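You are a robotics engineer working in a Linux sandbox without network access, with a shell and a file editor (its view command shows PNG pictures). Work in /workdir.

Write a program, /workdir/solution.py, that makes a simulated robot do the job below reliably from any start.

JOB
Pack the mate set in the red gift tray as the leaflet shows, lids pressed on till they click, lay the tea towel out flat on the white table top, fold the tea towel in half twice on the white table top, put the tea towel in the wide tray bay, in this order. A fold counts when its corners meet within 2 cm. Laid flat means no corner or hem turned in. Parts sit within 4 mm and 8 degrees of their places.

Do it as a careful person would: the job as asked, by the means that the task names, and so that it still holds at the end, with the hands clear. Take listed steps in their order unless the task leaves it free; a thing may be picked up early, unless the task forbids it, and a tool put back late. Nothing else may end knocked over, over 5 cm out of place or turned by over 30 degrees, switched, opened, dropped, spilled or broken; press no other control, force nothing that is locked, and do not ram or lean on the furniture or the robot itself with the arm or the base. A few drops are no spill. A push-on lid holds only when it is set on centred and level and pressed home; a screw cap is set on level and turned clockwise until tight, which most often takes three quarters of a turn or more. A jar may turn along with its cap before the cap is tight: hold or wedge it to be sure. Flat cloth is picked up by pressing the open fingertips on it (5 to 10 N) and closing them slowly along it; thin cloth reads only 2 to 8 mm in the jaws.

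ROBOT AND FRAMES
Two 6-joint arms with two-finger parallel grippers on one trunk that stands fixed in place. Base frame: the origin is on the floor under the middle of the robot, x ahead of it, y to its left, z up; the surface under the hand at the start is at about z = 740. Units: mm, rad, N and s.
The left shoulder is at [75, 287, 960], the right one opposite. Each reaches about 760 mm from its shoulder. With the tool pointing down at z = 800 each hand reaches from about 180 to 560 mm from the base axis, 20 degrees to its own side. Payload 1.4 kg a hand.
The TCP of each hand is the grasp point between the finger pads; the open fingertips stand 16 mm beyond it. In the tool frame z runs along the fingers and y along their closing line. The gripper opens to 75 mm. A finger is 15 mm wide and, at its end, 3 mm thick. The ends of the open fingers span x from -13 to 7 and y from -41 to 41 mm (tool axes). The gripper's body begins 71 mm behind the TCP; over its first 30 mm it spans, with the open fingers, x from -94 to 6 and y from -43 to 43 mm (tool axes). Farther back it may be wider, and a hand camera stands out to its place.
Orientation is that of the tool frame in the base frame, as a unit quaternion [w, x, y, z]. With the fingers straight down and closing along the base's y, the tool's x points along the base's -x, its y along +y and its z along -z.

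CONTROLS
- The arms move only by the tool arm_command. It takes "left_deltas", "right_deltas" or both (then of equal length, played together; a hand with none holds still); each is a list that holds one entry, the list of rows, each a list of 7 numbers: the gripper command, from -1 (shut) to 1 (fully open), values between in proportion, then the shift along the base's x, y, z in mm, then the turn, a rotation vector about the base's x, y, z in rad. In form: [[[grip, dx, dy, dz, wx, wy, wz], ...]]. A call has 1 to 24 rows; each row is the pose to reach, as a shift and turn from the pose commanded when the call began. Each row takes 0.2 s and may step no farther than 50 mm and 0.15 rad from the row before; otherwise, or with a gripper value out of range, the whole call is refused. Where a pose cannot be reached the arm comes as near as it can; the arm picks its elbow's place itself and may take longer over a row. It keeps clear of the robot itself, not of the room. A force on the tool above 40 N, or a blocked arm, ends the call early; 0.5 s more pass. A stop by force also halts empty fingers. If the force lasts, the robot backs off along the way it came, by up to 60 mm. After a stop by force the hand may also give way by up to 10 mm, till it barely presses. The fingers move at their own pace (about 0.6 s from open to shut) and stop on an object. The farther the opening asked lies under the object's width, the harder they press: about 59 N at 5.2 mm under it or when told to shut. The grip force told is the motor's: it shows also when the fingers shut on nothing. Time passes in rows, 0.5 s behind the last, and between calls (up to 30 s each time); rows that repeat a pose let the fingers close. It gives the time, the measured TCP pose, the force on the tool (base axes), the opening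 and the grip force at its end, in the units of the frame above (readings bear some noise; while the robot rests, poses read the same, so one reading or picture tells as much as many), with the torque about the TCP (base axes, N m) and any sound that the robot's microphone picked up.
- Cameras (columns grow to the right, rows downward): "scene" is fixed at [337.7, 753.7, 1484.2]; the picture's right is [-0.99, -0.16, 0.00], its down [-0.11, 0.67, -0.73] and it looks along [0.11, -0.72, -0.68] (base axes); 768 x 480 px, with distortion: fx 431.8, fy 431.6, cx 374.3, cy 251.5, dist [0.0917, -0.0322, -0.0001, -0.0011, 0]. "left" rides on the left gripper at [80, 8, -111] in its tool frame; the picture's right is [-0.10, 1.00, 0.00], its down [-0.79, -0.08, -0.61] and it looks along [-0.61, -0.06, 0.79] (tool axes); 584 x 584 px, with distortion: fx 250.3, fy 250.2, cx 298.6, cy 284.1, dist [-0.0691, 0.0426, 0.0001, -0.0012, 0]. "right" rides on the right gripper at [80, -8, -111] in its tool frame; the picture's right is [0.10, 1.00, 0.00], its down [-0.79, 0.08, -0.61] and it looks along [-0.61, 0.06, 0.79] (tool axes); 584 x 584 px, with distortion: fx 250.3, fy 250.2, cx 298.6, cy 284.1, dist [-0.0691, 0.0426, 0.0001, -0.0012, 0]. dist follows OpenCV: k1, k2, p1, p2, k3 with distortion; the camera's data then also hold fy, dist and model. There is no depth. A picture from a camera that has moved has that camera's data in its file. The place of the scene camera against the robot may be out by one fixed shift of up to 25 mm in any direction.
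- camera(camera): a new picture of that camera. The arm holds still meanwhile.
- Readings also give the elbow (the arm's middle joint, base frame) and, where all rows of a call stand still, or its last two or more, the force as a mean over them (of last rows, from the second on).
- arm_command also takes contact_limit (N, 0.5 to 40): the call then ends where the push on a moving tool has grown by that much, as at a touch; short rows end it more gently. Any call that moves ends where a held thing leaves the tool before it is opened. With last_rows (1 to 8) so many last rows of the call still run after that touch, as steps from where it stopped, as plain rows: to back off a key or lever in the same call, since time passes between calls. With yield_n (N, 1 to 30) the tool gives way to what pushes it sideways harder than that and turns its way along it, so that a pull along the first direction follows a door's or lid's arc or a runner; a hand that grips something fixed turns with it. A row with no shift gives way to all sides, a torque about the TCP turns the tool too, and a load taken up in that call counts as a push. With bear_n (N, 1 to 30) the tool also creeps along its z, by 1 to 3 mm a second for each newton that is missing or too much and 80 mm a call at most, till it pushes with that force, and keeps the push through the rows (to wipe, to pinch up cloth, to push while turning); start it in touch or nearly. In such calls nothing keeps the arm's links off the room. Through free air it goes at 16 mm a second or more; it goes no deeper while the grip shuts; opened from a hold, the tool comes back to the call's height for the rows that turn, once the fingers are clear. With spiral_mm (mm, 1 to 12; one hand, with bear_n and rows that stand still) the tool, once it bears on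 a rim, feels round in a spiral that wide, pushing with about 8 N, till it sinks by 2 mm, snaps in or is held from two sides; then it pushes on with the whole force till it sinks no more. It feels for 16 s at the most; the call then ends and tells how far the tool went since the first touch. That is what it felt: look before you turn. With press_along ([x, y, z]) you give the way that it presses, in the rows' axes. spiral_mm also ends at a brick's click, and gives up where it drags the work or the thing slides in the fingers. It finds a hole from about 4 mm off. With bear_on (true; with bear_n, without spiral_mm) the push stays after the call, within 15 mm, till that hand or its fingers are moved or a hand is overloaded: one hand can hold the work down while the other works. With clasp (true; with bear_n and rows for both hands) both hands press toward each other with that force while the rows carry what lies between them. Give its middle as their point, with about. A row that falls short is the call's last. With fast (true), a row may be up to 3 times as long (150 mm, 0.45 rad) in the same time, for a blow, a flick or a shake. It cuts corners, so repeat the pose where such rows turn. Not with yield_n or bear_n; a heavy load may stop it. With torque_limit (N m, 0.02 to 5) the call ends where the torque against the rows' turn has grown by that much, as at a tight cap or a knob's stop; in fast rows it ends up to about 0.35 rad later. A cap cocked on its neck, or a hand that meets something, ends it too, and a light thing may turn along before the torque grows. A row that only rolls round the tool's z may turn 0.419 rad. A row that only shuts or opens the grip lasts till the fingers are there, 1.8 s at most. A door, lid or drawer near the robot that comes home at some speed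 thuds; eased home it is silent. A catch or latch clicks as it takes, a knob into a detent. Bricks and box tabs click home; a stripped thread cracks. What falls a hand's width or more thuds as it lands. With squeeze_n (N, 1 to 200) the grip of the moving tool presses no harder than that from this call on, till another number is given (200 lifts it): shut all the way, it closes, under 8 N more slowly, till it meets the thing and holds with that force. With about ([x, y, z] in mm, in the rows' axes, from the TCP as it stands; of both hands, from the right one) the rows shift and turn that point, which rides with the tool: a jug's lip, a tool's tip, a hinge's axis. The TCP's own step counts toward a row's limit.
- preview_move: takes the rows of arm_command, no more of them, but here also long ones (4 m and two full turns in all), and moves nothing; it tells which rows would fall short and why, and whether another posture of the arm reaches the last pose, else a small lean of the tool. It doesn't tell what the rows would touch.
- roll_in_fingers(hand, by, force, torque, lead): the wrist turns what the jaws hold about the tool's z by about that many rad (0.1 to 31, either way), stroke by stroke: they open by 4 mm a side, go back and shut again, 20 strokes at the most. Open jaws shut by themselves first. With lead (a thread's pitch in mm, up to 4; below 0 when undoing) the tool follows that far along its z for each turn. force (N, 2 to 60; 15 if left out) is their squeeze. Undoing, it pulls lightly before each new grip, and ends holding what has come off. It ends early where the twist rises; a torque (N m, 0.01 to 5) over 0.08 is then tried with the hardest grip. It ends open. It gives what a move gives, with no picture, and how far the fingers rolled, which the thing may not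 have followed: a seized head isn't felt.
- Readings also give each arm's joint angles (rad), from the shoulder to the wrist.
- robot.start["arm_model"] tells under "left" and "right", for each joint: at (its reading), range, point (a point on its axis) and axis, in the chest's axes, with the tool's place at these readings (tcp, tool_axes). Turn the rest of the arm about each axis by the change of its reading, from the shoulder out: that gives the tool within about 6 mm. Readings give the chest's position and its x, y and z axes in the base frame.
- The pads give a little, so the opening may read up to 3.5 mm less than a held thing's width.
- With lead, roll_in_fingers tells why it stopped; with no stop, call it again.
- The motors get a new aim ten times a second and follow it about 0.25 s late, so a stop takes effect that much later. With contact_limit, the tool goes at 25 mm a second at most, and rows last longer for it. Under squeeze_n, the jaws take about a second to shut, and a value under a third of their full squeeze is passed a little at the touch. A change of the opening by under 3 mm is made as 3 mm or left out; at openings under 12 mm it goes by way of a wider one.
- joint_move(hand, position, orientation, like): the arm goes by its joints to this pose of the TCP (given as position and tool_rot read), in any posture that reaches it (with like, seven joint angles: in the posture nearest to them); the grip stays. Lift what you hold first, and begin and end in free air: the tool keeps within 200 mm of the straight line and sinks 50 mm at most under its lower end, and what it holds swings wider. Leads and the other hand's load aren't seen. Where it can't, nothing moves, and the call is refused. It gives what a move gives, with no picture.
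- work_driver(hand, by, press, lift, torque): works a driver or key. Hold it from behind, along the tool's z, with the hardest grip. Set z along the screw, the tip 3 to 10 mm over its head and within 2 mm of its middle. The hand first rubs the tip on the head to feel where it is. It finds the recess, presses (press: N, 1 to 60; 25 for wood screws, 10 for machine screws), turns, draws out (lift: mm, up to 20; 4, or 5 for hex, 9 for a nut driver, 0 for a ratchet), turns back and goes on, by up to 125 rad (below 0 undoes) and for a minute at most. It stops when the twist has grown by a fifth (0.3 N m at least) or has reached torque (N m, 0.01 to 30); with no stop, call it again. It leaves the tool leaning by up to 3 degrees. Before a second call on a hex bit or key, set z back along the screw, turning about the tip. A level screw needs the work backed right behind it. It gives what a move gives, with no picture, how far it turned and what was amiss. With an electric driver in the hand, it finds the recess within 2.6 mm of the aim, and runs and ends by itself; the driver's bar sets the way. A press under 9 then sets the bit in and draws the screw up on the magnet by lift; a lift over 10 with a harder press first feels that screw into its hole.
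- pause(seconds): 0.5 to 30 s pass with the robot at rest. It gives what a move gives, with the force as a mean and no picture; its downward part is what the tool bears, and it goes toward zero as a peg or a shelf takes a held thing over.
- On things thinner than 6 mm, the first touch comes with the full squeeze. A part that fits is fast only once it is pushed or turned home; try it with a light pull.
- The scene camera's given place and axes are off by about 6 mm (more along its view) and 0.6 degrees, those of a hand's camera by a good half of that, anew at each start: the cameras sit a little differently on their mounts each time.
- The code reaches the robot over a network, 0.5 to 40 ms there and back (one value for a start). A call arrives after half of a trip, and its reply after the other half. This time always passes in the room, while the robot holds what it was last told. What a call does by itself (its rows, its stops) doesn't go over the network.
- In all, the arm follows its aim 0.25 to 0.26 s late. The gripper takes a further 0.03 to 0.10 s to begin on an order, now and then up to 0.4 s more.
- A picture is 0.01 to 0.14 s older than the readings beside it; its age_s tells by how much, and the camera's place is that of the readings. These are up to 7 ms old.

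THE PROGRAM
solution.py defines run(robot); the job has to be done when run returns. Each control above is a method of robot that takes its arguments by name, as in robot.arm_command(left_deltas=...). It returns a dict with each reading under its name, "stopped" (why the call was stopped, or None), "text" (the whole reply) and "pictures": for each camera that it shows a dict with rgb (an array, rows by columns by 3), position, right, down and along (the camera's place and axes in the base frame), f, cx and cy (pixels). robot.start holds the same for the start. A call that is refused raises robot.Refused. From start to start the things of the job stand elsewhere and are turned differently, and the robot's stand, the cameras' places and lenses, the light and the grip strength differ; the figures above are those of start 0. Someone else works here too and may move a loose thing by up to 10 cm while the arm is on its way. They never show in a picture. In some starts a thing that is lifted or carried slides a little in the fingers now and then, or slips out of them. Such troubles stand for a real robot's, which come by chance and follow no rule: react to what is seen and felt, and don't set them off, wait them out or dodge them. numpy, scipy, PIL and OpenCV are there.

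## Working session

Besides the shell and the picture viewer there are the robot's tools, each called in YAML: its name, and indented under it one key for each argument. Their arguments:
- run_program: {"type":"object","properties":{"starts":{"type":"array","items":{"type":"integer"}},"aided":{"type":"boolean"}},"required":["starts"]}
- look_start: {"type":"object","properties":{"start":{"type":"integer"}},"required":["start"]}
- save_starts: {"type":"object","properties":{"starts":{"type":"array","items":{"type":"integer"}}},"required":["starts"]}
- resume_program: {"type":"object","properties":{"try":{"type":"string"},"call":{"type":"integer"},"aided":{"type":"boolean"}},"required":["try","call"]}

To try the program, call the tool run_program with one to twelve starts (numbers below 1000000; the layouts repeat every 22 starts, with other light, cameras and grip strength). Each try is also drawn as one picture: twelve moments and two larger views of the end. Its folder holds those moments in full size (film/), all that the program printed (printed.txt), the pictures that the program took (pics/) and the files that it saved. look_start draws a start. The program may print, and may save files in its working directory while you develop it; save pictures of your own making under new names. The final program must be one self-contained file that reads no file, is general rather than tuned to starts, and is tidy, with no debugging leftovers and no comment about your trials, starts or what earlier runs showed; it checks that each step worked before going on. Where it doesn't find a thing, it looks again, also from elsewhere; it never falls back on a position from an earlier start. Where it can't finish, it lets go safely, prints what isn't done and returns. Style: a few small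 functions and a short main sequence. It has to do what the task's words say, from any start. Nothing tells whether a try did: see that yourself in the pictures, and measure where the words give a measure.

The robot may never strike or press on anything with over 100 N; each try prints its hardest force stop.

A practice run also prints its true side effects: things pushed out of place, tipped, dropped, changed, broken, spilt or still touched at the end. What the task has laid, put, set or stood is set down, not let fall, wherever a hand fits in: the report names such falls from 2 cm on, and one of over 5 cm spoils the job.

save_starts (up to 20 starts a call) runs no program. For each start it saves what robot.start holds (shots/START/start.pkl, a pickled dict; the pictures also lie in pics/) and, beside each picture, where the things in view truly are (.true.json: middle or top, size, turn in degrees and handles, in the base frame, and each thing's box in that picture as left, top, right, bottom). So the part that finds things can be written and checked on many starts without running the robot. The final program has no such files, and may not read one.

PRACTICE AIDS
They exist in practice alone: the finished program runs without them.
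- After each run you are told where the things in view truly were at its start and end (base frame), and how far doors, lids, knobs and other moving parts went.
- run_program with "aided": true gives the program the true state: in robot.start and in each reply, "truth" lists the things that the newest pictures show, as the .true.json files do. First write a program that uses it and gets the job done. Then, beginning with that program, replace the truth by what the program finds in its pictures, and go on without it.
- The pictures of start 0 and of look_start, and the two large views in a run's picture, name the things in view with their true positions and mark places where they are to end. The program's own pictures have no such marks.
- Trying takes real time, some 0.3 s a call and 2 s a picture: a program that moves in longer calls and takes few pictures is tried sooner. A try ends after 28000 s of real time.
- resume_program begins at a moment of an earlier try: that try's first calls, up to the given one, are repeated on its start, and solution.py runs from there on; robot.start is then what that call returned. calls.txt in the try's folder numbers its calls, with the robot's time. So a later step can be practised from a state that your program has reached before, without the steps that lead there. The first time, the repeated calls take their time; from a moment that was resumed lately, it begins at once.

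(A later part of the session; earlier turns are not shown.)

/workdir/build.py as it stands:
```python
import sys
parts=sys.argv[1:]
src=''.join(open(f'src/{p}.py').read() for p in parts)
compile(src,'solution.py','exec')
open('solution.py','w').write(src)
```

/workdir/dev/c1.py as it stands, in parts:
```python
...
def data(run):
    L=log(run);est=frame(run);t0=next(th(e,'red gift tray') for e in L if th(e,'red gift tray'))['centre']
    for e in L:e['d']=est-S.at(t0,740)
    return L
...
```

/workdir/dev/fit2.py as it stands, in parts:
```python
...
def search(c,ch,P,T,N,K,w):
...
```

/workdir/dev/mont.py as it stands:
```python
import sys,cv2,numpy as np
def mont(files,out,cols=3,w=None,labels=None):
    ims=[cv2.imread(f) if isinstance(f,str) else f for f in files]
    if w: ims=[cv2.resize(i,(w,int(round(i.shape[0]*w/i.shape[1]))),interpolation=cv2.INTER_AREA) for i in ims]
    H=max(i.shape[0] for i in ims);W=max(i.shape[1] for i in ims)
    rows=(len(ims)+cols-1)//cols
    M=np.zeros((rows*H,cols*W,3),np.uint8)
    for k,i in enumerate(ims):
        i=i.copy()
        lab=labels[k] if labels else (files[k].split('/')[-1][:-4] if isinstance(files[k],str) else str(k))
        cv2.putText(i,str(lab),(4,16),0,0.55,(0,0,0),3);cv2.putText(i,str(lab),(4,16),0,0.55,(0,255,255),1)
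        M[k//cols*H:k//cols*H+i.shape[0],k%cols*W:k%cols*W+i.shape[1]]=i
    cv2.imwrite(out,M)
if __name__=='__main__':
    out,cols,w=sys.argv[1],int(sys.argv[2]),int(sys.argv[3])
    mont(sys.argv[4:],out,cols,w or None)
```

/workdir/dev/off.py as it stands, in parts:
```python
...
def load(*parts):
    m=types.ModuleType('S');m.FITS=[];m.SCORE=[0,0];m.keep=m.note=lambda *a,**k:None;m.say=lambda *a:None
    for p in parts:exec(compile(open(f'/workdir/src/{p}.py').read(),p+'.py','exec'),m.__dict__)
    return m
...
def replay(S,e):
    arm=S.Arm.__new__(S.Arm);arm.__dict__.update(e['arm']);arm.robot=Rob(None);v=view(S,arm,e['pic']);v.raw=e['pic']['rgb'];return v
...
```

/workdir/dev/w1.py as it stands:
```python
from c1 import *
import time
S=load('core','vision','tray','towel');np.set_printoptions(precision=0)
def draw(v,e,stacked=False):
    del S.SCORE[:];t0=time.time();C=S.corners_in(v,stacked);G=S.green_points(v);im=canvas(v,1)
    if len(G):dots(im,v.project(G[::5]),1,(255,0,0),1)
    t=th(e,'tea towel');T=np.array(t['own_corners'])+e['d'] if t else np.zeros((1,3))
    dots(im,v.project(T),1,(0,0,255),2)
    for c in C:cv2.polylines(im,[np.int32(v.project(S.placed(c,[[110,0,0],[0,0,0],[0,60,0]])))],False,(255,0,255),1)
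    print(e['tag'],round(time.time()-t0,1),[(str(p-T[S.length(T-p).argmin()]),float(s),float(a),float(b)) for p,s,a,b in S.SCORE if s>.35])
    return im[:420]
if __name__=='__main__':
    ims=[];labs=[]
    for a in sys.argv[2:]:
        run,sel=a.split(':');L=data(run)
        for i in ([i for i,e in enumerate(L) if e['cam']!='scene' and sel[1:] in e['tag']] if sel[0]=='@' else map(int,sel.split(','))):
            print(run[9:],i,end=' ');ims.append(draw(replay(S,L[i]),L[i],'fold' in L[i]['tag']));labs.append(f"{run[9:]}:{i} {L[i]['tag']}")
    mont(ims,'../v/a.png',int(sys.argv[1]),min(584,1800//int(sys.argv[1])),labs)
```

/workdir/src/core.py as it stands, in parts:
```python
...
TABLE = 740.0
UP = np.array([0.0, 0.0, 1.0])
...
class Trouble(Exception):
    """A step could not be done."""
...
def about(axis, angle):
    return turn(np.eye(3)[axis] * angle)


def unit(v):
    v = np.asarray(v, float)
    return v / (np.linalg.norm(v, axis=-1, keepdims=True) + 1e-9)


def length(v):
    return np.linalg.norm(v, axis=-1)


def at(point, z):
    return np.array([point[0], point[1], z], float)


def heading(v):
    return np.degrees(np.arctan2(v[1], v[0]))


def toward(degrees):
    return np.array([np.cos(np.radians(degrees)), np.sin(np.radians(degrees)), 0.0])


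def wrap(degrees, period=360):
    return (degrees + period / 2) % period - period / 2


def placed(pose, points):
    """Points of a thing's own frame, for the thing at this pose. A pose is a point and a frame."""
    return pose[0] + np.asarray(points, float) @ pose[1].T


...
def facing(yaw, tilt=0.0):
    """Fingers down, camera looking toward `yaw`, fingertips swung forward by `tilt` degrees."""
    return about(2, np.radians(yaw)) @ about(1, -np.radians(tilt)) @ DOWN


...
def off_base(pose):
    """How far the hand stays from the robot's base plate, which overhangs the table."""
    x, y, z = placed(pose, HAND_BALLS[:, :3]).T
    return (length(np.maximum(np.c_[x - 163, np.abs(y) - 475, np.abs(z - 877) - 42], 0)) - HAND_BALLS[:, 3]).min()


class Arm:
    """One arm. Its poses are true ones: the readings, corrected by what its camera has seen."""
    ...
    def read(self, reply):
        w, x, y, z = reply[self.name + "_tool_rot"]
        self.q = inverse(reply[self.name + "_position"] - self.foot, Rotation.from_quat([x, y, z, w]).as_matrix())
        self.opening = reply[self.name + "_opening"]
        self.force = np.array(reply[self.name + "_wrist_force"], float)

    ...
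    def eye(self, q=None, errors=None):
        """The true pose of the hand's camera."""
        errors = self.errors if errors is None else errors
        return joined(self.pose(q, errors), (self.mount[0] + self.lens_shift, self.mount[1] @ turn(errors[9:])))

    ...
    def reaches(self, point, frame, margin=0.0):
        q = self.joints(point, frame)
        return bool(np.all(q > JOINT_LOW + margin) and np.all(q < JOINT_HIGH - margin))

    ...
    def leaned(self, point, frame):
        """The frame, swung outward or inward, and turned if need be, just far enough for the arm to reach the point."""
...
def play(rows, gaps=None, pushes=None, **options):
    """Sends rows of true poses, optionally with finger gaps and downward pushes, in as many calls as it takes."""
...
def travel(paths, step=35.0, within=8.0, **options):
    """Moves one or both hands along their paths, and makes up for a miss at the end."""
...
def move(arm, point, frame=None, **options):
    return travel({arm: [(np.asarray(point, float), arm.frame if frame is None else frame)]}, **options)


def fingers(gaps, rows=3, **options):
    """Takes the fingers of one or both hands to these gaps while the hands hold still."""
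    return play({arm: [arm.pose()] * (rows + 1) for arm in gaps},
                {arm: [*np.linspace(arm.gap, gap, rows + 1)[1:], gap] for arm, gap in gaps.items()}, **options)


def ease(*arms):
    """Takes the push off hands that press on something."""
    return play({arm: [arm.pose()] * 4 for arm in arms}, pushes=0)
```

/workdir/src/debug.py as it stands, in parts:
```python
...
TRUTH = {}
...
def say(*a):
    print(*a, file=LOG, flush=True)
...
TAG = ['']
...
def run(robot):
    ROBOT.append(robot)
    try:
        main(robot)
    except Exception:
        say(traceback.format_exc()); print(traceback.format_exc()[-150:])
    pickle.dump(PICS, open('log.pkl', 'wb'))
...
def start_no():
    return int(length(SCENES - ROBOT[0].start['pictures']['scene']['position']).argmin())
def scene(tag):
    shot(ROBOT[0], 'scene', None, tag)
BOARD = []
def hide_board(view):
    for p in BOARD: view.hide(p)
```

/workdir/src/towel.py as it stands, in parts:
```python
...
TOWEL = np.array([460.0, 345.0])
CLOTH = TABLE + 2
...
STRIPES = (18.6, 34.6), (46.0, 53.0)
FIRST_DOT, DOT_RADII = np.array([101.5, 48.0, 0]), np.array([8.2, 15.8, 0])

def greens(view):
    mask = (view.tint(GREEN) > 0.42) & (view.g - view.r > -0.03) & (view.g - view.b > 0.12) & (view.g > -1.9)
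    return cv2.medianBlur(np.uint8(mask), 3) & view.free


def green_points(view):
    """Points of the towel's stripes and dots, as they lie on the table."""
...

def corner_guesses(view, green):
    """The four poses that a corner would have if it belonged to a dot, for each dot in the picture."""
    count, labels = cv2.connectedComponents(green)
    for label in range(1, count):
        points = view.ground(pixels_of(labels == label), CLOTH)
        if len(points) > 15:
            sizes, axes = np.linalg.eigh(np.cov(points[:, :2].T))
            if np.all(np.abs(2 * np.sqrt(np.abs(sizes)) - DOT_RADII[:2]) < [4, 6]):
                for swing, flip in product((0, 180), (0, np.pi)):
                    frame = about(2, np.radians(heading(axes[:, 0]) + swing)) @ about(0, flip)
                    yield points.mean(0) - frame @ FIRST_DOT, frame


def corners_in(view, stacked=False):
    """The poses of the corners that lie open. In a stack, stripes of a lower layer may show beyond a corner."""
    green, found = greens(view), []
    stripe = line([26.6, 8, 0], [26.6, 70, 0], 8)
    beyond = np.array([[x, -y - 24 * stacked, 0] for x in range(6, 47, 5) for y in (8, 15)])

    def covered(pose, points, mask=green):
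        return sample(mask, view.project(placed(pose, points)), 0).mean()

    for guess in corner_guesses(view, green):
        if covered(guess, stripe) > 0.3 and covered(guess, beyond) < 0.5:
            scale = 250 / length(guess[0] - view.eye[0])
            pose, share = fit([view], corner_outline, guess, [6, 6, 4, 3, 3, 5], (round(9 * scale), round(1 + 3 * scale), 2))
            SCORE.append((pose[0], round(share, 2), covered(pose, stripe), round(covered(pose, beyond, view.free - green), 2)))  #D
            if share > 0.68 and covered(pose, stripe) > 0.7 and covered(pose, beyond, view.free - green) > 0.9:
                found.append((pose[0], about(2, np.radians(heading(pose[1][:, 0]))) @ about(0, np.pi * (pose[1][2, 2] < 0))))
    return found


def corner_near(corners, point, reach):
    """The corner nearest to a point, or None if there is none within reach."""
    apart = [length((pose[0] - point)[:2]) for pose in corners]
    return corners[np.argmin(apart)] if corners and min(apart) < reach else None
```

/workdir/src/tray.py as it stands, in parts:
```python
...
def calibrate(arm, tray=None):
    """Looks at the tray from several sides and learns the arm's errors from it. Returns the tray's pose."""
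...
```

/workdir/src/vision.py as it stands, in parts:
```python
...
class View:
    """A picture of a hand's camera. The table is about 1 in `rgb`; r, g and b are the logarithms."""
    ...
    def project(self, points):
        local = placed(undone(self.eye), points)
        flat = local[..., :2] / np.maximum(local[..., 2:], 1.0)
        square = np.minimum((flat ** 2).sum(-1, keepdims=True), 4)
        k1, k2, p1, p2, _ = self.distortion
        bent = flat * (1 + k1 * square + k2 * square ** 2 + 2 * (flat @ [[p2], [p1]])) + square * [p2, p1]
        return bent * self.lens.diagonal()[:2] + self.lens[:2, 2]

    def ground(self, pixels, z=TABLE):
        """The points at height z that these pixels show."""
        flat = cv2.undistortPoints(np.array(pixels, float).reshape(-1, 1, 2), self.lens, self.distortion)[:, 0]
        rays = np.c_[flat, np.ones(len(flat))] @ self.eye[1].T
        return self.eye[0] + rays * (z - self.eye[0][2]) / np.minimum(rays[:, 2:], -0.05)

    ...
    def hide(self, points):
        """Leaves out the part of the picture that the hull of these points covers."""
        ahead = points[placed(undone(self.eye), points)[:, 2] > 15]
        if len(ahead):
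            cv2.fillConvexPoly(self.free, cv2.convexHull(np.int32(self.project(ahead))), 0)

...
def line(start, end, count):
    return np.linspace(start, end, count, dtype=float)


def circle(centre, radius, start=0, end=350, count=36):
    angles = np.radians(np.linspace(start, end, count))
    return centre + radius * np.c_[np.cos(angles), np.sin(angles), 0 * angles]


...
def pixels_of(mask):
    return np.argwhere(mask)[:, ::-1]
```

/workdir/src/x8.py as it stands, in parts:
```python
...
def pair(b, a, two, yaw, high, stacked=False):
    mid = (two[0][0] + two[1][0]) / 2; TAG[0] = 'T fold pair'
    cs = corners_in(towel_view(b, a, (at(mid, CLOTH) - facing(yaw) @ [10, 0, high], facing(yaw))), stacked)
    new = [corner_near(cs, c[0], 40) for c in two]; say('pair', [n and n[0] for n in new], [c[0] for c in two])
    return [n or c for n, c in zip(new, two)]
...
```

View /workdir/v/a.png

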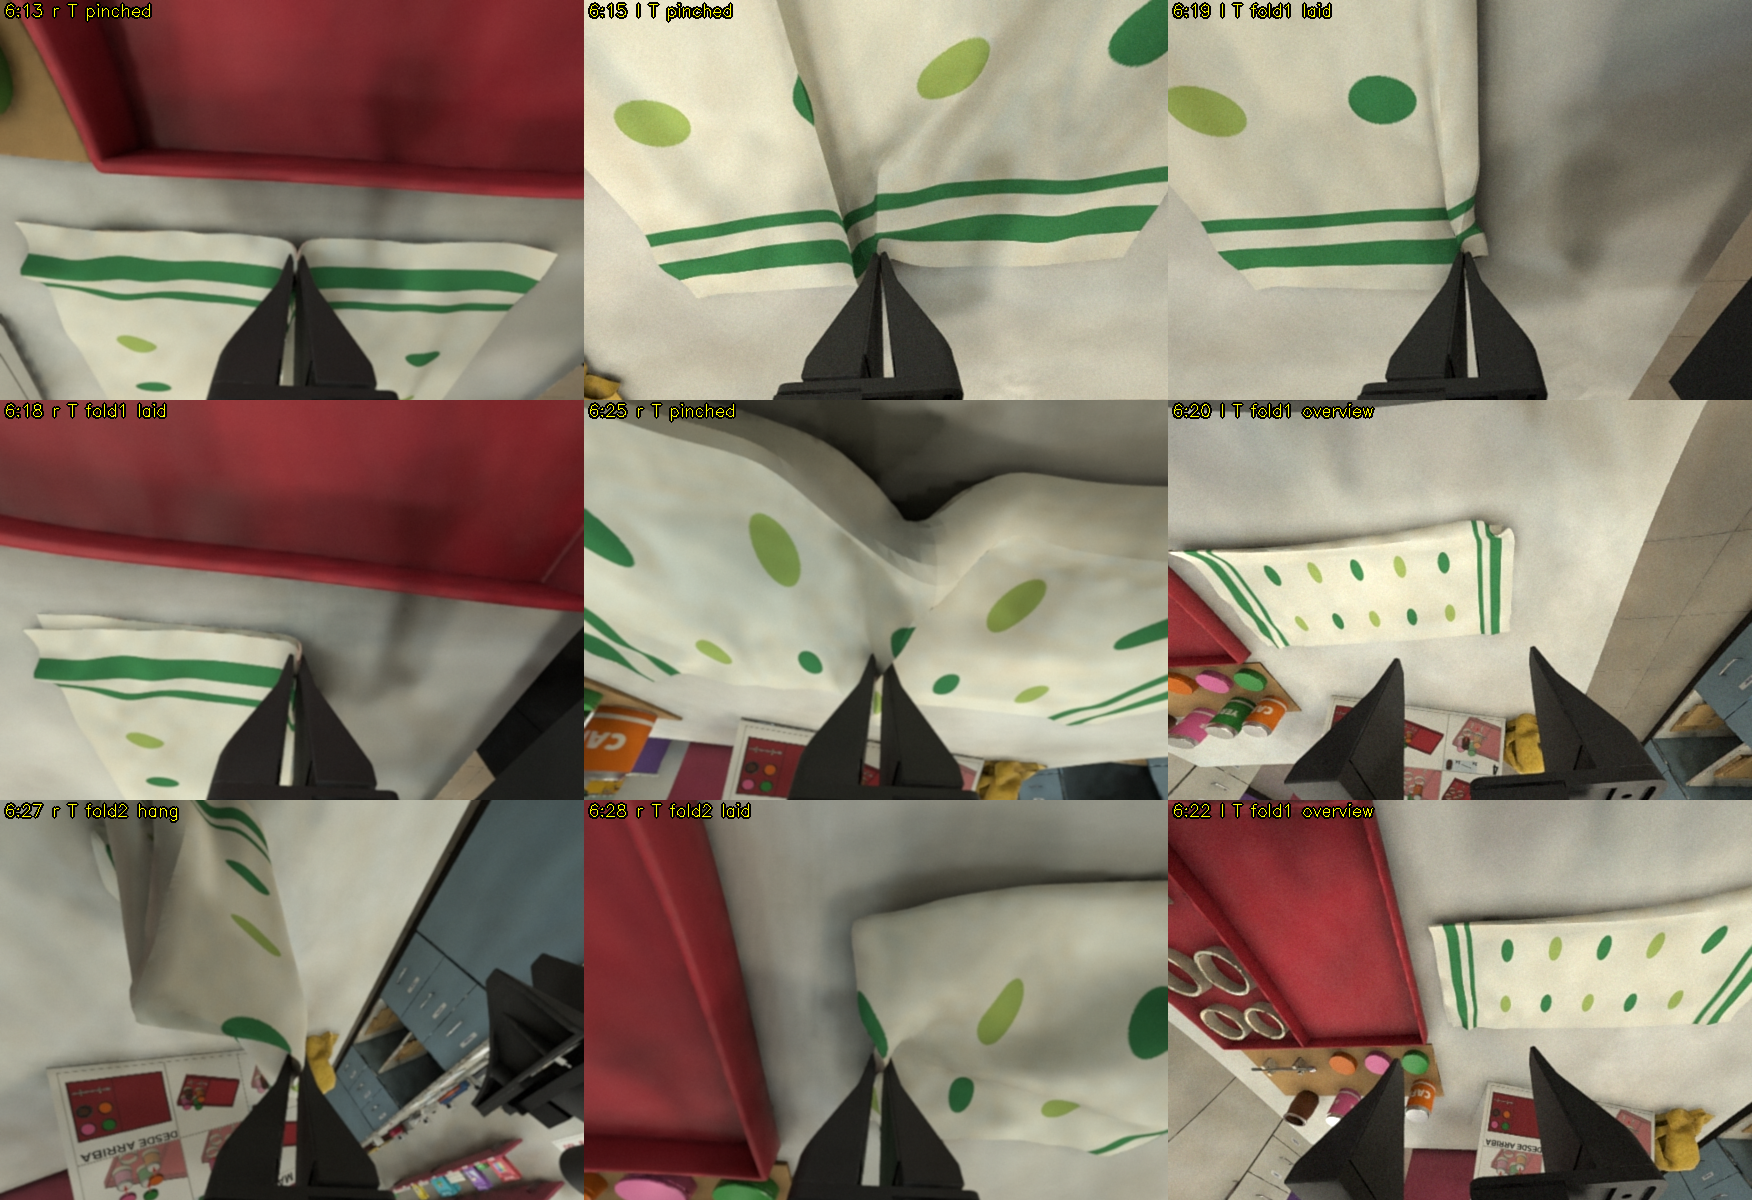

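```bash
cd /workdir; cp src/hands.py src/hands_old.py; cat > src/hands.py <<'E'


# ---------------------------------------------------------------- handling cloth

def tip_at(point, frame):
    """The hand's pose with its fingertips at this point."""
    return point - frame @ [7 * np.clip(-12 * frame[2, 0], -1, 1), 0, 16], frame


def tips(arm):
    return 2 * arm.point - tip_at(arm.point, arm.frame)[0]


def yaw_of(frame):
    return wrap(heading(frame[:, 1]) - 90)


def pinch_pose(arm, point, yaw, leeway=10):
    """The point, or else the nearest that can be reached, with a steep frame near this yaw that has level fingertips."""
    best = np.clip((point[0] - 480) / 4, 0, 16) * np.cos(np.radians(yaw))
    options = sorted(product(range(-leeway, leeway + 1, 10), range(-36, 61, 4)), key=lambda pair: abs(pair[0]) + abs(pair[1] - best))
    for shift in range(0, 80, 8):
        spot = point + shift * unit(at([390, point[1]], point[2]) - point)
        for swing, tilt in options:
            poses = [tip_at(at(spot, TABLE + z), facing(yaw + swing, tilt)) for z in (0, 60)]
            if all(arm.reaches(*pose, 0.04) and off_base(pose) > 0 for pose in poses):
                return spot, poses[0][1]
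    raise Trouble(f"the {arm.name} hand cannot reach the towel")


def sweep(paths, frames, step=30.0, within=12.0):
    """Takes the fingertips along these points; the hands lean away from the given frames only as reach demands."""
    def pose(arm, point):
        return tip_at(point, arm.leaned(tip_at(point, frames[arm])[0], frames[arm]))

    return travel({arm: [pose(arm, np.array(point, float)) for point in points] for arm, points in paths.items()}, step, within)


def towel_view(bench, arm, pose):
    """A picture from this pose of the open hand, without the packed half of the tray."""
    arm.gap = 75
    move(arm, pose[0], arm.leaned(*pose), step=45, within=25)
    view = View(arm)
    view.hide(placed(bench.tray, [(x, y, z) for x in (-150, 150) for y in (-212, -40) for z in (0, 100)]))
    hide_board(view)  #D
    return view


def look_down(bench, arm, point, frame, height=165):
    """A close picture of a place on the table, from a hand that stands much as it will when it grips there."""
    return towel_view(bench, arm, (at(point, CLOTH) - frame @ [35, 0, height], frame))


def pinch(spots, gap, push=7):
    """Presses the open fingertips on the cloth, closes them along it and lifts a little. Tells whether they hold it."""
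    def rows(heights):
        return {arm: [tip_at(at(point, floor[arm] + z), frame) for z in heights] for arm, (point, frame) in spots.items()}

    floor = {arm: TABLE for arm in spots}
    for arm in spots:
        arm.gap = gap
    travel(rows([80, 25]), 40, 4)
    play(rows([16, 8, 3, 2, 2, 2]), pushes=[0, 0, 0, 2, 4, 5])
    floor = {arm: tips(arm)[2] for arm in spots}
    say('floor', [round(z - TABLE, 1) for z in floor.values()])  #D
    for _ in range(3):
        gaps = [step for step in range(70, 0, -5) if step < min(arm.opening for arm in spots) - 3] + [0] * 3
        if not play(rows([0] * len(gaps)), {arm: gaps for arm in spots}, push)["stopped"]:
            break
    play(rows([0, 0, 6, 12, 12]), pushes=[3, 0, 0, 0, 0])
    say('held', [arm.opening for arm in spots])  #D
    return has_cloth(*spots)


def has_cloth(*arms):
    return all(arm.gap == 0 and arm.opening > 0.7 for arm in arms)


def release(arms, gap=50):
    """Opens the fingers just over the table and draws them up out of the cloth."""
    frames = {arm: facing(yaw_of(arm.frame)) for arm in arms}
    if any(tips(arm)[2] > TABLE + 45 for arm in arms):
        sweep({arm: [at(tips(arm), TABLE + 20)] for arm in arms}, frames)
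    fingers({arm: max(gap, arm.gap) for arm in arms})
    sweep({arm: [tips(arm) + 50 * UP, tips(arm) + 130 * UP] for arm in arms}, {arm: arm.frame for arm in arms}, 25, 40)


def park(arm):
    move(arm, np.array([350, 430 * arm.side, 980.0]), facing(0, 5), step=45, within=50)


def overview(bench, stacked=False):
    """The open corners and the green points of the towel, from three pictures of the left hand."""
    park(bench.right)
    corners, green = [], []
    for y in (400, 230, 60):
        view = towel_view(bench, bench.left, (np.array([285, bench.right_edge + y, 1030]), facing(0, 6)))
        corners += [(length(pose[0] - view.eye[0]), pose) for pose in corners_in(view, stacked)]
        green.append(green_points(view))
    distinct = []
    for _, pose in sorted(corners, key=lambda entry: entry[0]):
        distinct += [] if corner_near(distinct, pose[0], 30) else [pose]
    say('corners', [c[0][:2].round() for c in distinct])  #D
    return distinct, np.vstack(green)


# ---------------------------------------------------------------- laying the towel out

CORNER_GRIP = np.array([29.0, 9.0, 0.0])
NEAR_EDGE = 222.0


def flat_corners(corners):
    """Near right, near left, far right and far left corner, if the towel lies flat in front of the robot; else None."""
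    for first in corners:
        places = placed(first, [[0, 0, 0], [TOWEL[0], 0, 0], [0, TOWEL[1], 0], [*TOWEL, 0]])
        four = [corner_near(corners, place, 70) for place in places]
        if first[1][1, 0] > 0.95 and first[1][0, 1] > 0 and all(four):
            misses = pdist([pose[0][:2] for pose in four]) - pdist(places)
            say('flat misses', misses)  #D
            if np.abs(misses).max() < 20:
                return four
    return None


def ends_to_lift(corners, green):
    """Where the right and the left hand are to take the towel: at the ends of what is most likely a long edge."""
    outline = np.array([at(point, CLOTH) for point in cv2.approxPolyDP(cv2.convexHull(np.float32(green[:, :2])), 35, True)[:, 0]])
    options = []
    for ends in zip(outline, np.roll(outline, 1, 0)):
        striped = np.mean([length(green - point).min() < 20 for point in line(*ends, 12)])
        options.append((200 + abs(length(ends[0] - ends[1]) - 420) + 100 * striped, ends))
    for pose in corners:
        ends = placed(pose, [[20, 0, 0], [TOWEL[0] - 20, 0, 0]])
        if other := corner_near(corners, ends[1], 80):
            ends[1] = placed(other, [20, 0, 0])
        if (off := length(green - ends[1]).min()) < 80 and length(green - ends[0]).min() < 40 and ends[:, 0].min() > 170:
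            options.append((off + 60 * (other is None) + 0.05 * ends[:, 0].sum(), ends))
    ends = min(options, key=lambda option: option[0])[1]
    if length(ends[0] - ends[1]) < 330:
        ends = outline[list(np.unravel_index(cdist(outline, outline).argmax(), (len(outline),) * 2))]
    return sorted(ends, key=lambda end: end @ toward(60))


def take_end(bench, arm, end, other):
    """Pinches the corner, or else the outermost stripes, at one end. Returns the yaw for holding it, or None."""
    inward = unit(other - end)
    for attempt in range(3):
        yaw = heading(-inward * arm.side) - 90
        view = look_down(bench, arm, end + 25 * inward, pinch_pose(arm, end + 15 * inward, yaw, 90)[1])
        green = green_points(view)
        corner = corner_near(corners_in(view), end, 60)
        if corner and corner[1][:, 0] @ inward > 0.8:
            yaw, gap = heading(-corner[1][:, 0] * arm.side) - 90, 40 + 5 * attempt
            point = placed(corner, CORNER_GRIP + [4 * attempt, 3 * attempt, 0])
        elif len(green):
            outermost, gap = green[length(green - end + 60 * inward).argmin()], 50 + 5 * attempt
            point = green[length(green - outermost) < 42].mean(0) + (5 + 9 * attempt) * inward
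        else:
            return None
        point, frame = pinch_pose(arm, point, yaw, 90)
        say('take_end', arm.name, bool(corner), point, round(yaw), round(yaw_of(frame)), gap)  #D
        if pinch({arm: (point, frame)}, gap):
            return float(np.clip(wrap(yaw_of(frame) - yaw), -50, 90))
        release([arm])
    return None


def stretch(bench, frames):
    """Lifts the towel and draws the hands apart until it is taut. Returns the y of each hand, or None after a slip."""
    left, right = bench.left, bench.right
    start, span = bench.right_edge + 45, length(tips(left) - tips(right))
    sweep({arm: [tips(arm) + 110 * UP] for arm in frames}, {arm: arm.frame for arm in frames}, within=40)
    for wanted in np.arange(max(span - 25, 270), 580, 20):
        sweep({right: [[400, start, 960]], left: [[400, start + wanted, 960]]}, frames, within=40)
        span = tips(left)[1] - tips(right)[1]
        say('stretch', round(wanted), round(span))  #D
        if not has_cloth(left, right):
            return None
        if 9 < wanted - span < 40:
            break
    return {right: start, left: start + span - 6}


def draw(sides, frames, way, step=25):
    """Takes both hands side by side along a way of (x, height over the table)."""
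    sweep({arm: [[x, y, TABLE + z] for x, z in way] for arm, y in sides.items()}, frames, step)


def smooth_out(arms):
    """Opens the fingers along the cloth, so that the outer ones draw the pinched corners flat."""
    starts = {arm: (tips(arm), arm.frame) for arm in arms}
    play({arm: [tip_at(at(point, TABLE + z), frame) for z in (5, 2, 2, 2)] for arm, (point, frame) in starts.items()}, pushes=[0, 1, 2, 2])
    gaps = np.linspace(12, 56, 6)
    play({arm: [tip_at(tips(arm) + [0, arm.side * gap / 2, 0], arm.frame) for gap in gaps] for arm in arms}, {arm: gaps for arm in arms}, 2)
    ease(*arms)


def lay_out(bench, yaws, away):
    """Lets the towel hang from both hands and draws it down onto the table, away from the robot or toward it."""
    frames = {arm: facing(yaw, 16 * away * np.cos(np.radians(yaw))) for arm, yaw in yaws.items()}
    if sides := stretch(bench, frames):
        along_hem = sides[bench.left] - sides[bench.right] < TOWEL[0]
        if away:
            end = NEAR_EDGE + TOWEL[1] - (10 if along_hem else 50)
            draw(sides, frames, [(300, 340), (228, 365), (228, 365)])
            draw(sides, frames, [(248, 325), (end - 32, 50), (end, 10)])
        else:
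            end = NEAR_EDGE + (10 if along_hem else 40)
            draw(sides, frames, [(430, 370), (595, 360), (595, 360)])
            draw(sides, frames, [(570, 315), (end + 70, 75)])
            draw(sides, {arm: pinch_pose(arm, at([end, sides[arm]], CLOTH), yaw)[1] for arm, yaw in yaws.items()}, [(end + 25, 35), (end, 10)])
        scene('lay')  #D
        if along_hem and SMOOTH[0]:
            smooth_out(list(frames))
    release(list(frames))


def spread(bench):
    """Lifts and lays the towel until it lies flat. Returns its corners."""
    left, right = bench.left, bench.right
    for attempt in range(7):
        TAG[0] = 'T overview'  #D
        corners, green = overview(bench)
        if four := flat_corners(corners):
            return four
        if len(green) < 30:
            raise Trouble("the towel is not to be seen")
        first, second = ends_to_lift(corners, green)
        heap = length(first - second) < 330
        park(left)
        TAG[0] = 'T end'  #D
        if (yaw := take_end(bench, right, first, second)) is None:
            continue
        if heap:
            sweep({right: [tips(right) + [10, -20, 30], [300, tips(right)[1] - 130, TABLE + 45]]}, {right: facing(75, 20)})
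        if (other_yaw := take_end(bench, left, second, first)) is None:
            release([right])
        else:
            lay_out(bench, {right: yaw, left: other_yaw}, not heap and np.cross(second - first, green.mean(0) - first)[2] > 0)
    raise Trouble("the towel does not lie flat")
E
python3 - <<'E'
import re
p='/workdir/src/towel.py';s=open(p).read()
s=s.replace('''            if share > 0.68 and covered(pose, stripe) > 0.7 and covered(pose, beyond, view.free - green) > 0.9:
                found.append((pose[0], about(2, np.radians(heading(pose[1][:, 0]))) @ about(0, np.pi * (pose[1][2, 2] < 0))))''',
'''            if (share > 0.68 and covered(pose, stripe) > 0.7 and covered(pose, hem) > 0.6
                    and covered(pose, beyond, view.free - green) > 0.9):
                frame = about(2, np.radians(heading(pose[1][:, 0]))) @ about(0, np.pi * (pose[1][2, 2] < 0))
                found.append((view.ground(view.project(pose[0]), CLOTH + 3 * stacked)[0], frame))''')
s=s.replace('''    stripe = line([26.6, 8, 0], [26.6, 70, 0], 8)
''','''    stripe, hem = line([26.6, 8, 0], [26.6, 70, 0], 8), line([23, 7, 0], [30, 7, 0], 3)
''')
open(p,'w').write(s)
E
cd dev; python3 w1.py 4 015_start6:12,13,14 016_start6:8,9,10,12,14 014_start3:31,32,33,34 2>&1 | cut -c1-260
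```

```text
Traceback (most recent call last):
  File "/workdir/dev/w1.py", line 15, in <module>
    run,sel=a.split(':');L=data(run)
                           ~~~~^^^^^
  File "/workdir/dev/c1.py", line 9, in data
    L=log(run);est=frame(run);t0=next(th(e,'red gift tray') for e in L if th(e,'red gift tray'))['centre']
                   ~~~~~^^^^^
  File "/workdir/dev/c1.py", line 6, in frame
    t=open(glob.glob(f'/workdir/runs/{run}')[0]+'/log.txt').read();m=re.search(r'^cal \[([^\]]*)\]',t,re.M);return np.array(m.group(1).split(),float)
                                                                                                                            ^^^^^^^
AttributeError: 'NoneType' object has no attribute 'group'
```

View /workdir/v/a.png

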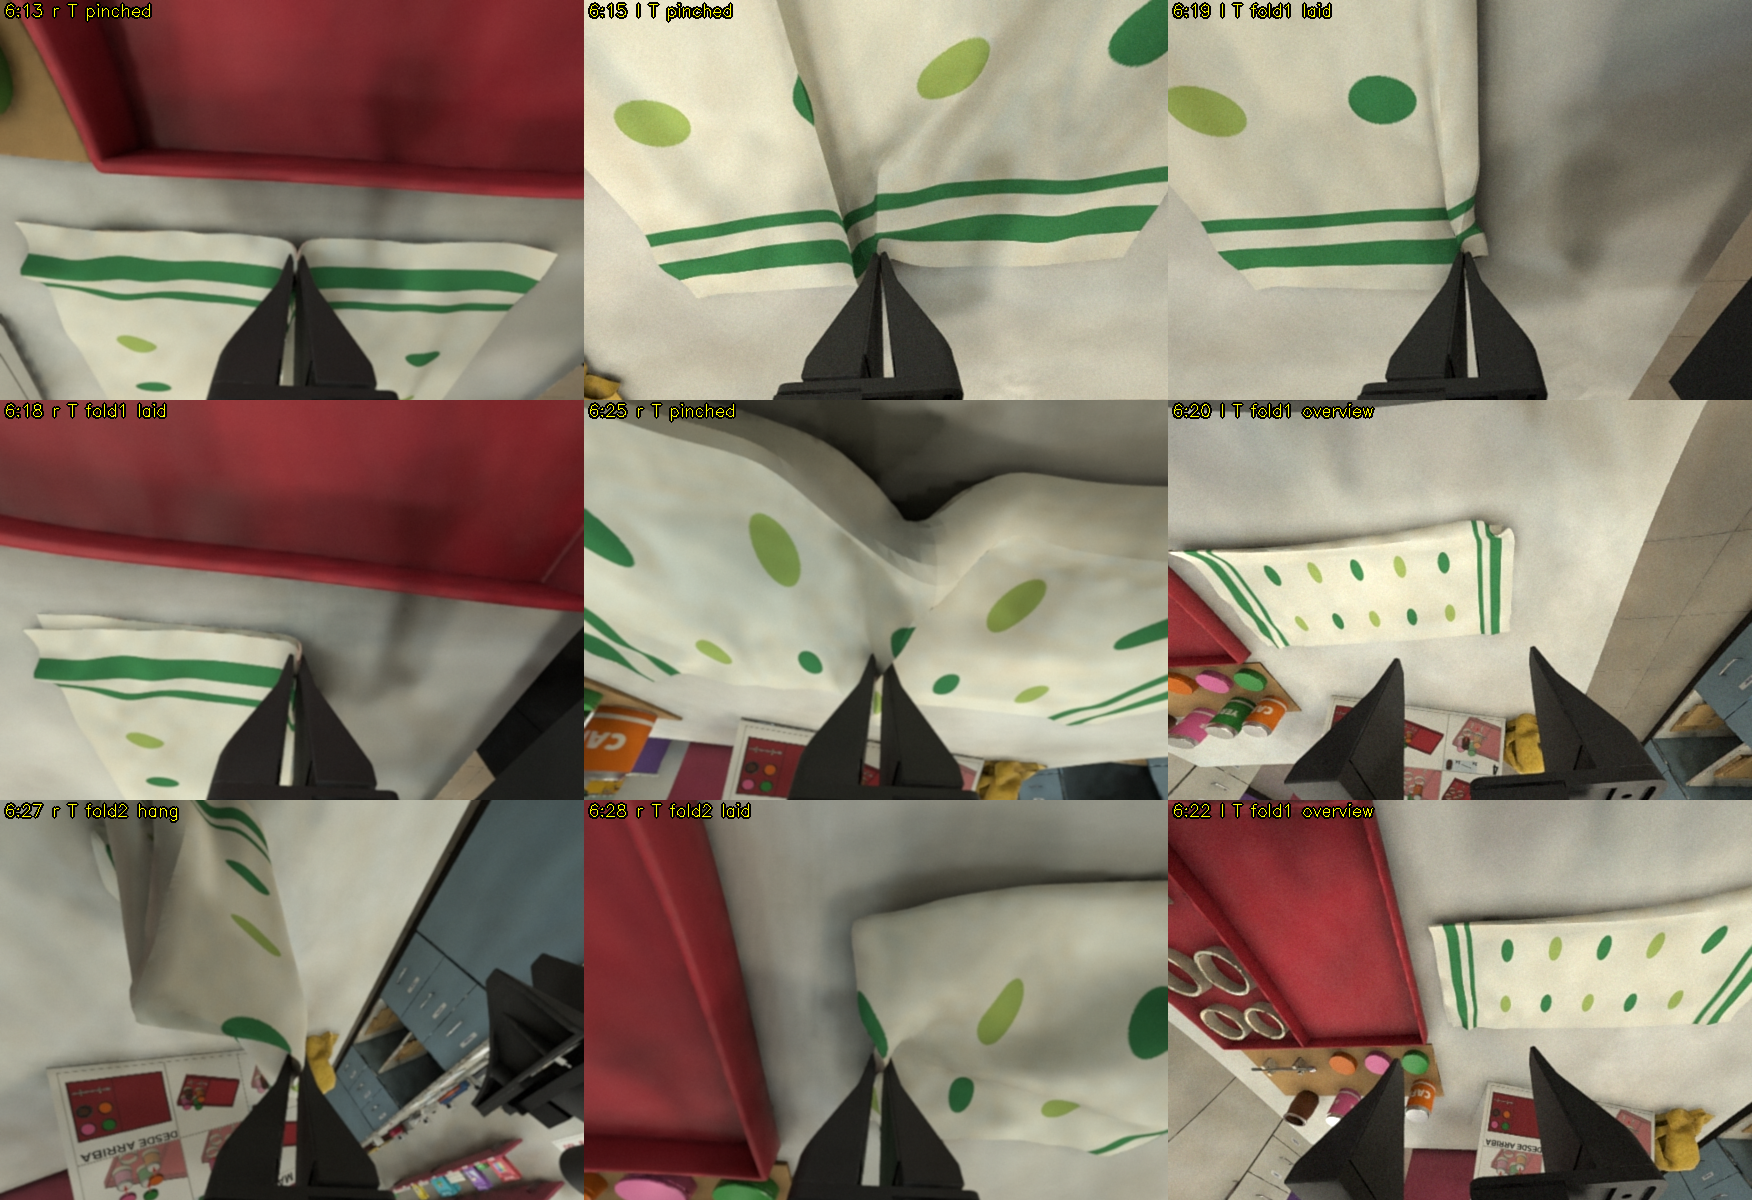

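```bash
cd /workdir/dev; python3 - <<'E'
s=open('c1.py').read()
s=s.replace("m=re.search(r'^cal \\[([^\\]]*)\\]',t,re.M);return","m=re.search(r'^cal \\[([^\\]]*)\\]',t,re.M)\n    if not m:return frame(max(r for r in map(os.path.basename,glob.glob('/workdir/runs/*_'+run.split('_')[1])) if r<run))\n    return").replace('import re','import re,os')
open('c1.py','w').write(s)
s=open('mont.py').read()
open('mont.py','w').write("import os\nif os.path.exists('/workdir/v/a.png'):os.remove('/workdir/v/a.png')\n"+s)
E
python3 w1.py 4 015_start6:12,14 016_start6:8,10,12,14 014_start3:33,34 2>&1 | cut -c1-260
```

```text
6 12 T overview 0.4 [('[0. 8. 3.]', 0.9, 1.0, 0.61), ('[96. 10.  1.]', 0.9, 1.0, 0.67), ('[107.  17. -12.]', 0.93, 1.0, 0.61), ('[ -7.  14. -12.]', 0.93, 1.0, 0.28), ('[85. 10. -2.]', 0.9, 1.0, 0.67), ('[-67.   2.   2.]', 0.9, 1.0, 0.61), ('[-54.  17.   2.]', 
6 14 T overview 0.2 [('[110.   5.  -7.]', 0.9, 1.0, 0.61), ('[15.  4. -7.]', 0.9, 1.0, 0.61), ('[106.  13.  -3.]', 0.88, 0.75, 0.06), ('[-59.   1.   2.]', 0.9, 1.0, 0.61), ('[101.   5.  -9.]', 0.9, 1.0, 0.67), ('[16. 14.  2.]', 0.88, 1.0, 1.0), ('[ 29. -65.  -
6 8 T overview 0.4 [('[-16.   9.   0.]', 0.88, 1.0, 1.0), ('[81.  8.  1.]', 0.91, 1.0, 0.67), ('[79. 10. -8.]', 0.96, 0.875, 0.67), ('[-21.  14.  -8.]', 1.0, 0.5, 0.0), ('[165.   4.   0.]', 0.81, 1.0, 0.67), ('[-156.   20.    1.]', 0.95, 1.0, 0.61), ('[ 70.   
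6 10 T overview 0.3 [('[94.  2. -0.]', 0.9, 1.0, 0.67), ('[-5.  5. -0.]', 0.93, 1.0, 1.0), ('[83.  2. -4.]', 0.9, 1.0, 0.61), ('[90. 12. -6.]', 0.79, 0.375, 0.0), ('[-155.   17.    2.]', 0.76, 0.75, 0.67), ('[-80.  -1.   1.]', 0.9, 1.0, 0.67), ('[173.   2.   7
6 12 T fold pair 0.2 [('[1. 1. 0.]', 0.62, 1.0, 1.0), ('[-80.   6.  -0.]', 0.62, 1.0, 0.67), ('[-81.   2.   0.]', 0.9, 1.0, 0.67), ('[-167.    4.    0.]', 0.9, 1.0, 0.67), ('[77. -0.  2.]', 0.92, 1.0, 0.78), ('[-11.   6.  -5.]', 0.89, 1.0, 1.0), ('[169. 218.  
6 14 T fold pair 0.2 [('[-11.   4.  -2.]', 0.98, 1.0, 1.0), ('[84.  3.  2.]', 0.81, 1.0, 0.67), ('[164.  -1.   0.]', 0.84, 1.0, 0.67), ('[158.  -1.   1.]', 0.9, 1.0, 0.67), ('[-98.   5.  -5.]', 0.9, 1.0, 0.56), ('[-111.    6.  -10.]', 0.86, 1.0, 0.61), ('[-13.
3 33 T overview 0.2 [('[112.  11.  -0.]', 0.9, 1.0, 0.67), ('[18.  9. -1.]', 0.9, 1.0, 0.56), ('[100.  11.   1.]', 0.9, 1.0, 0.67), ('[31.  6.  6.]', 0.76, 0.75, 1.0), ('[-66.   6.   3.]', 0.9, 1.0, 0.67), ('[-74.  -8.   8.]', 0.77, 0.625, 0.06), ('[16. 20. -4
3 34 T end 0.2 [('[40. 17.  1.]', 0.64, 0.75, 1.0), ('[-61.   8.   5.]', 0.84, 1.0, 0.67), ('[-54.  10.   2.]', 0.9, 1.0, 0.67), ('[17. 10. -2.]', 1.0, 0.5, 0.0), ('[  -8. -194.   -6.]', 0.41, 0.5, 1.0)]
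```

View /workdir/v/a.png

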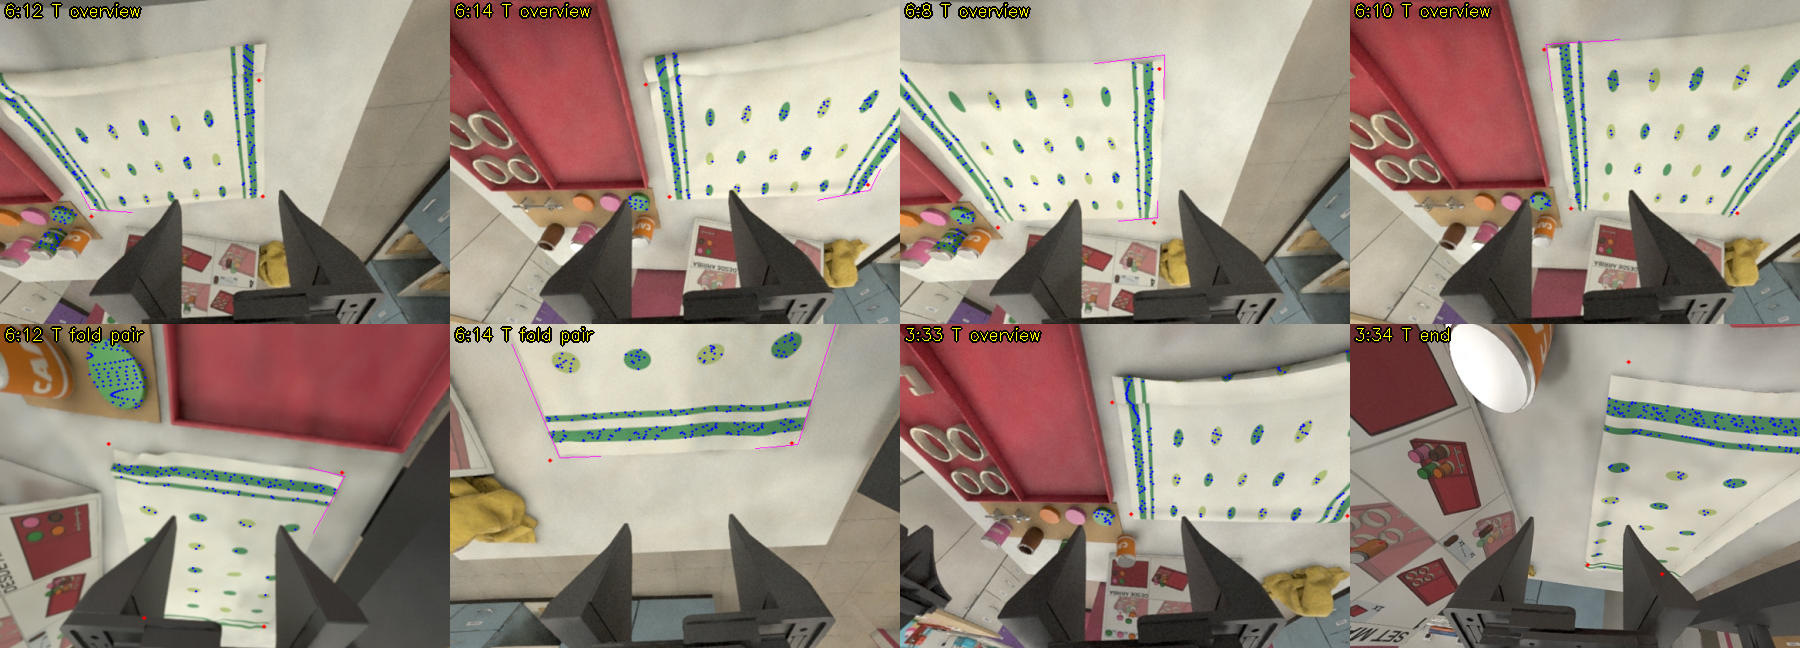

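```bash
cd /workdir; python3 - <<'E'
p='/workdir/src/towel.py';s=open(p).read()
a=s.index('def corner_guesses');b=s.index('def corners_in')
s=s[:a]+'''def dots_in(view, height=CLOTH):
    """The middle of each dot in the picture, with the heading of its short axis."""
    count, labels = cv2.connectedComponents(greens(view))
    for label in range(1, count):
        points = view.ground(pixels_of(labels == label), height)
        if len(points) > 15:
            sizes, axes = np.linalg.eigh(np.cov(points[:, :2].T))
            if np.all(np.abs(2 * np.sqrt(np.abs(sizes)) - DOT_RADII[:2]) < [4, 6]):
                yield points.mean(0), heading(axes[:, 0])


def by_dots(view, pose, spot, height=CLOTH):
    """A corner's pose, corrected so that the dots near this spot of the towel lie where they are seen; or None."""
    seen = np.array([middle for middle, _ in dots_in(view, height)]).reshape(-1, 3)
    seen = seen[(cdist(seen, placed(pose, DOTS)).min(1) < 28) & (length(seen - placed(pose, spot)) < 165)]
    if len(seen) < 2:
        return None
    expected = placed(pose, DOTS[cdist(seen, placed(pose, DOTS)).argmin(1)])
    first, second = (points - points.mean(0) for points in (expected, seen))
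    swing = about(2, np.arctan2(np.cross(first, second)[:, 2].sum(), (first * second).sum()))
    say('dots', len(seen), seen.mean(0) - expected.mean(0), length(first @ swing.T - second).max().round(1))  #D
    return seen.mean(0) + swing @ (pose[0] - expected.mean(0)), swing @ pose[1]


'''+s[b:]
s=s.replace('''    for guess in corner_guesses(view, green):
''','''    for (middle, yaw), swing, flip in product(dots_in(view), (0, 180), (0, np.pi)):
        frame = about(2, np.radians(yaw + swing)) @ about(0, flip)
        guess = middle - frame @ DOTS[0], frame
''')
s=s.replace("FIRST_DOT, DOT_RADII = np.array([101.5, 48.0, 0]), np.array([8.2, 15.8, 0])","DOTS = np.array([(x, y, 0) for x in np.linspace(101.5, 358.5, 5) for y in np.linspace(48, 297, 4)])\nDOT_RADII = np.array([8.2, 15.8, 0])").replace('FIRST_DOT','DOTS[0]')
open(p,'w').write(s)
p='/workdir/src/hands.py';s=open(p).read()
s=s.replace('''    for y in (400, 230, 60):
        view = towel_view(bench, bench.left, (np.array([285, bench.right_edge + y, 1030]), facing(0, 6)))''','''    for x, y in ((280, 400), (390, 400), (370, 110), (270, 90)):
        view = towel_view(bench, bench.left, (np.array([x, bench.right_edge + y, 1020]), facing(0, 6)))''').replace('from three pictures','from four pictures')
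open(p,'w').write(s)
E
cat > src/fold.py <<'E'


# ---------------------------------------------------------------- folding the towel

def along_hem(first, second):
    """The pose of a corner, turned so that its long edge points at the other corner."""
    swing = heading(second[0] - first[0]) - heading(first[1][:, 0])
    return first[0], about(2, np.radians(swing)) @ first[1]


def aim(bench, arm, corner, spot, yaw, look, height=CLOTH):
    """Where and how a hand is to pinch a spot of the towel, after a close look at the dots round it."""
    point = placed(corner, look)
    TAG[0] = 'T fold aim'  #D
    corner = by_dots(look_down(bench, arm, point, pinch_pose(arm, point, yaw)[1]), corner, spot, height) or corner
    return pinch_pose(arm, placed(corner, spot), yaw + wrap(heading(corner[1][:, 0]), 90))


def first_fold(bench, four):
    """Lifts the towel by the middles of its short edges and draws it down, doubled, toward the robot."""
    left, right = bench.left, bench.right
    middle = TOWEL[1] / 2 - 3
    park(left)
    spots = {arm: aim(bench, arm, along_hem(*two), [15, middle, 0], 90, [inset, middle, 0])
             for arm, two, inset in ((right, four[:2], 95), (left, four[1::-1], 45))}
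    say('MID', [s[0] for s in spots.values()])  #D
    if pinch(spots, 44):
        TAG[0] = 'T pinched'; View(left); View(right)  #D
        sides, frames = {arm: tips(arm)[1] for arm in spots}, {arm: facing(90) for arm in spots}
        x = (tips(left)[0] + tips(right)[0]) / 2
        draw(sides, frames, [(x, 90), (x, 195), (500, 195), (500, 195)], 20)
        scene('fold1 hang')  #D
        draw(sides, frames, [(485, 165), (310, 35), (285, 10)], 20)
        fingers({arm: 50 for arm in spots})
        draw(sides, frames, [(270, 25)])
    release([left, right])
E
cat > src/x9.py <<'E'

class Desk: pass
SMOOTH = [1]
def fresh(robot):
    L, R = Arm(robot, 'left'), Arm(robot, 'right')
    TAG[0] = 'cal'; say('start', start_no())
    b = Desk(); b.left, b.right = L, R
    b.tray = calibrate(R)
    move(R, [330, -580, 1000], facing(-30, 10))
    calibrate(L, b.tray)
    b.d = b.tray[0] - at(TRUTH['red gift tray']['centre'], TABLE)
    b.right_edge = b.tray[0][1] + 212 + 50
    return b
def second(b, a, d, lean, shift):
    L, R = b.left, b.right; TAG[0] = 'T fold1 overview'
    cs, _ = overview(b, True); park(L); scene('fold1')
    two = [corner_near([c for c in cs if c[1][0, 1] < 0], np.array([455, b.right_edge + y, 742]), 90) for y in (0, 460)]
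    p, f = aim(b, a, along_hem(*two), [230 + shift, d, 0], 0, [230, 70, 0], CLOTH + 4)
    pinch({a: (p, f)}, 50, 9); say('MID2', a.name, d, lean, shift, p, a.opening); TAG[0] = 'T pinched'; View(a)
    end = b.right_edge + (20 if not lean else 70); y0 = end + 300
    sweep({a: [at(p, 850), at(p, 1000), [p[0] - 20, y0, 1000], [p[0] - 20, y0, 1000]] if a is L else [at(p, 850), at(p - [20, 0, 0], 1000), [p[0] - 50, p[1] + 40, 1000], [p[0] - 50, p[1] + 40, 1000]]}, {a: facing(0)}, 20); scene('fold2 hang')
    x, y0 = tips(a)[:2]; F = {a: about(0, np.radians(lean)) @ facing(0)}
    sweep({a: [[x, y0 - 15, 965], [x, end + 25, 785], [x, end, 756]]}, F, 20); TAG[0] = 'T fold2 laid'; View(a)
    fingers({a: 56 if not lean else 30}); sweep({a: [[x, end - 15, 775] if not lean else [x, end - 35, 790]]}, F); release([a], 56); TAG[0] = 'T fold2 overview'; overview(b, True); park(L); scene('fold2')
def main(robot):
    b = fresh(robot); N = start_no(); SMOOTH[0] = N % 3
    four = spread(b); scene('flat')
    first_fold(b, four)
    second(b, *[(b.left, 30, 0, 10), (b.left, 60, 0, 10), (b.right, 30, 40, 4), (b.right, 60, 40, 4)][N % 4])
E
python3 - <<'E'
p='/workdir/src/debug.py';s=open(p).read()
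s=s[:s.index('BOARD = []')]+'''def hide_board(view):
    for n in ('green tin lid', 'green yerba tin'):
        if n in TRUTH: view.hide(np.vstack([circle(TRUTH[n]['centre'] + np.array([0, 0, z]), 55) for z in ((-10, 15) if 'lid' in n else (-45, 45))]))
'''
open(p,'w').write(s)
E
python3 build.py core vision tray towel hands fold debug x9; cd dev; python3 - <<'E'
from c1 import *
S=load('core','vision','tray','towel');S.say=print
L=data('016_start6');v=replay(S,L[14]);c=S.corners_in(v);print([x[0] for x in c]);print(S.by_dots(v,c[0],[15,172,0])[0])
v=replay(S,L[21]);c=S.corners_in(v,True);print([x[0] for x in c],[x[1][0,1] for x in c])
E
```

```text
[array([230.1 , 388.09, 742.  ]), array([577.18, 372.39, 742.  ])]
dots 4 [-4.96 -3.98  0.  ] 0.9
[229.03 390.35 742.  ]
[array([286.8, 401.2, 745. ]), array([275.33, -74.83, 745.  ]), array([453.92, 394.98, 745.  ]), array([439.03, -70.99, 745.  ])] [np.float64(0.9972010890506134), np.float64(0.9976666988225119), np.float64(-0.999998848095797), np.float64(-0.9998110186266042)]
```

```bash
cd /workdir; sed -i 's|TOWEL\[1\] / 2 - 3|TOWEL[1] / 2 + 3|' src/fold.py; python3 build.py core vision tray towel hands fold debug x9; cat > dev/lg.sh <<'E'
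#!/bin/bash
# lg.sh run pattern : compact log view
for d in /workdir/runs/$1_start*; do echo "== ${d##*/}"; grep -E "$2" $d/log.txt | sed -E 's/array\(//g; s/\)//g; s/ +/ /g; s/\[ /[/g; s/PIC ([0-9]+) scene/#\1/; s/\], \[/|/g; s/, /,/g; s/take_end/te/; s/right/R/; s/left/L/; s/np.float64\(//g; s/ 74[0-9]\.[0-9]? ?\]/]/g' | tr '\n' ';' | sed 's/;#/\n#/g; s/;corners/\n  corners/g'; echo; done
E
chmod +x dev/lg.sh
```

```text
(no output)
```

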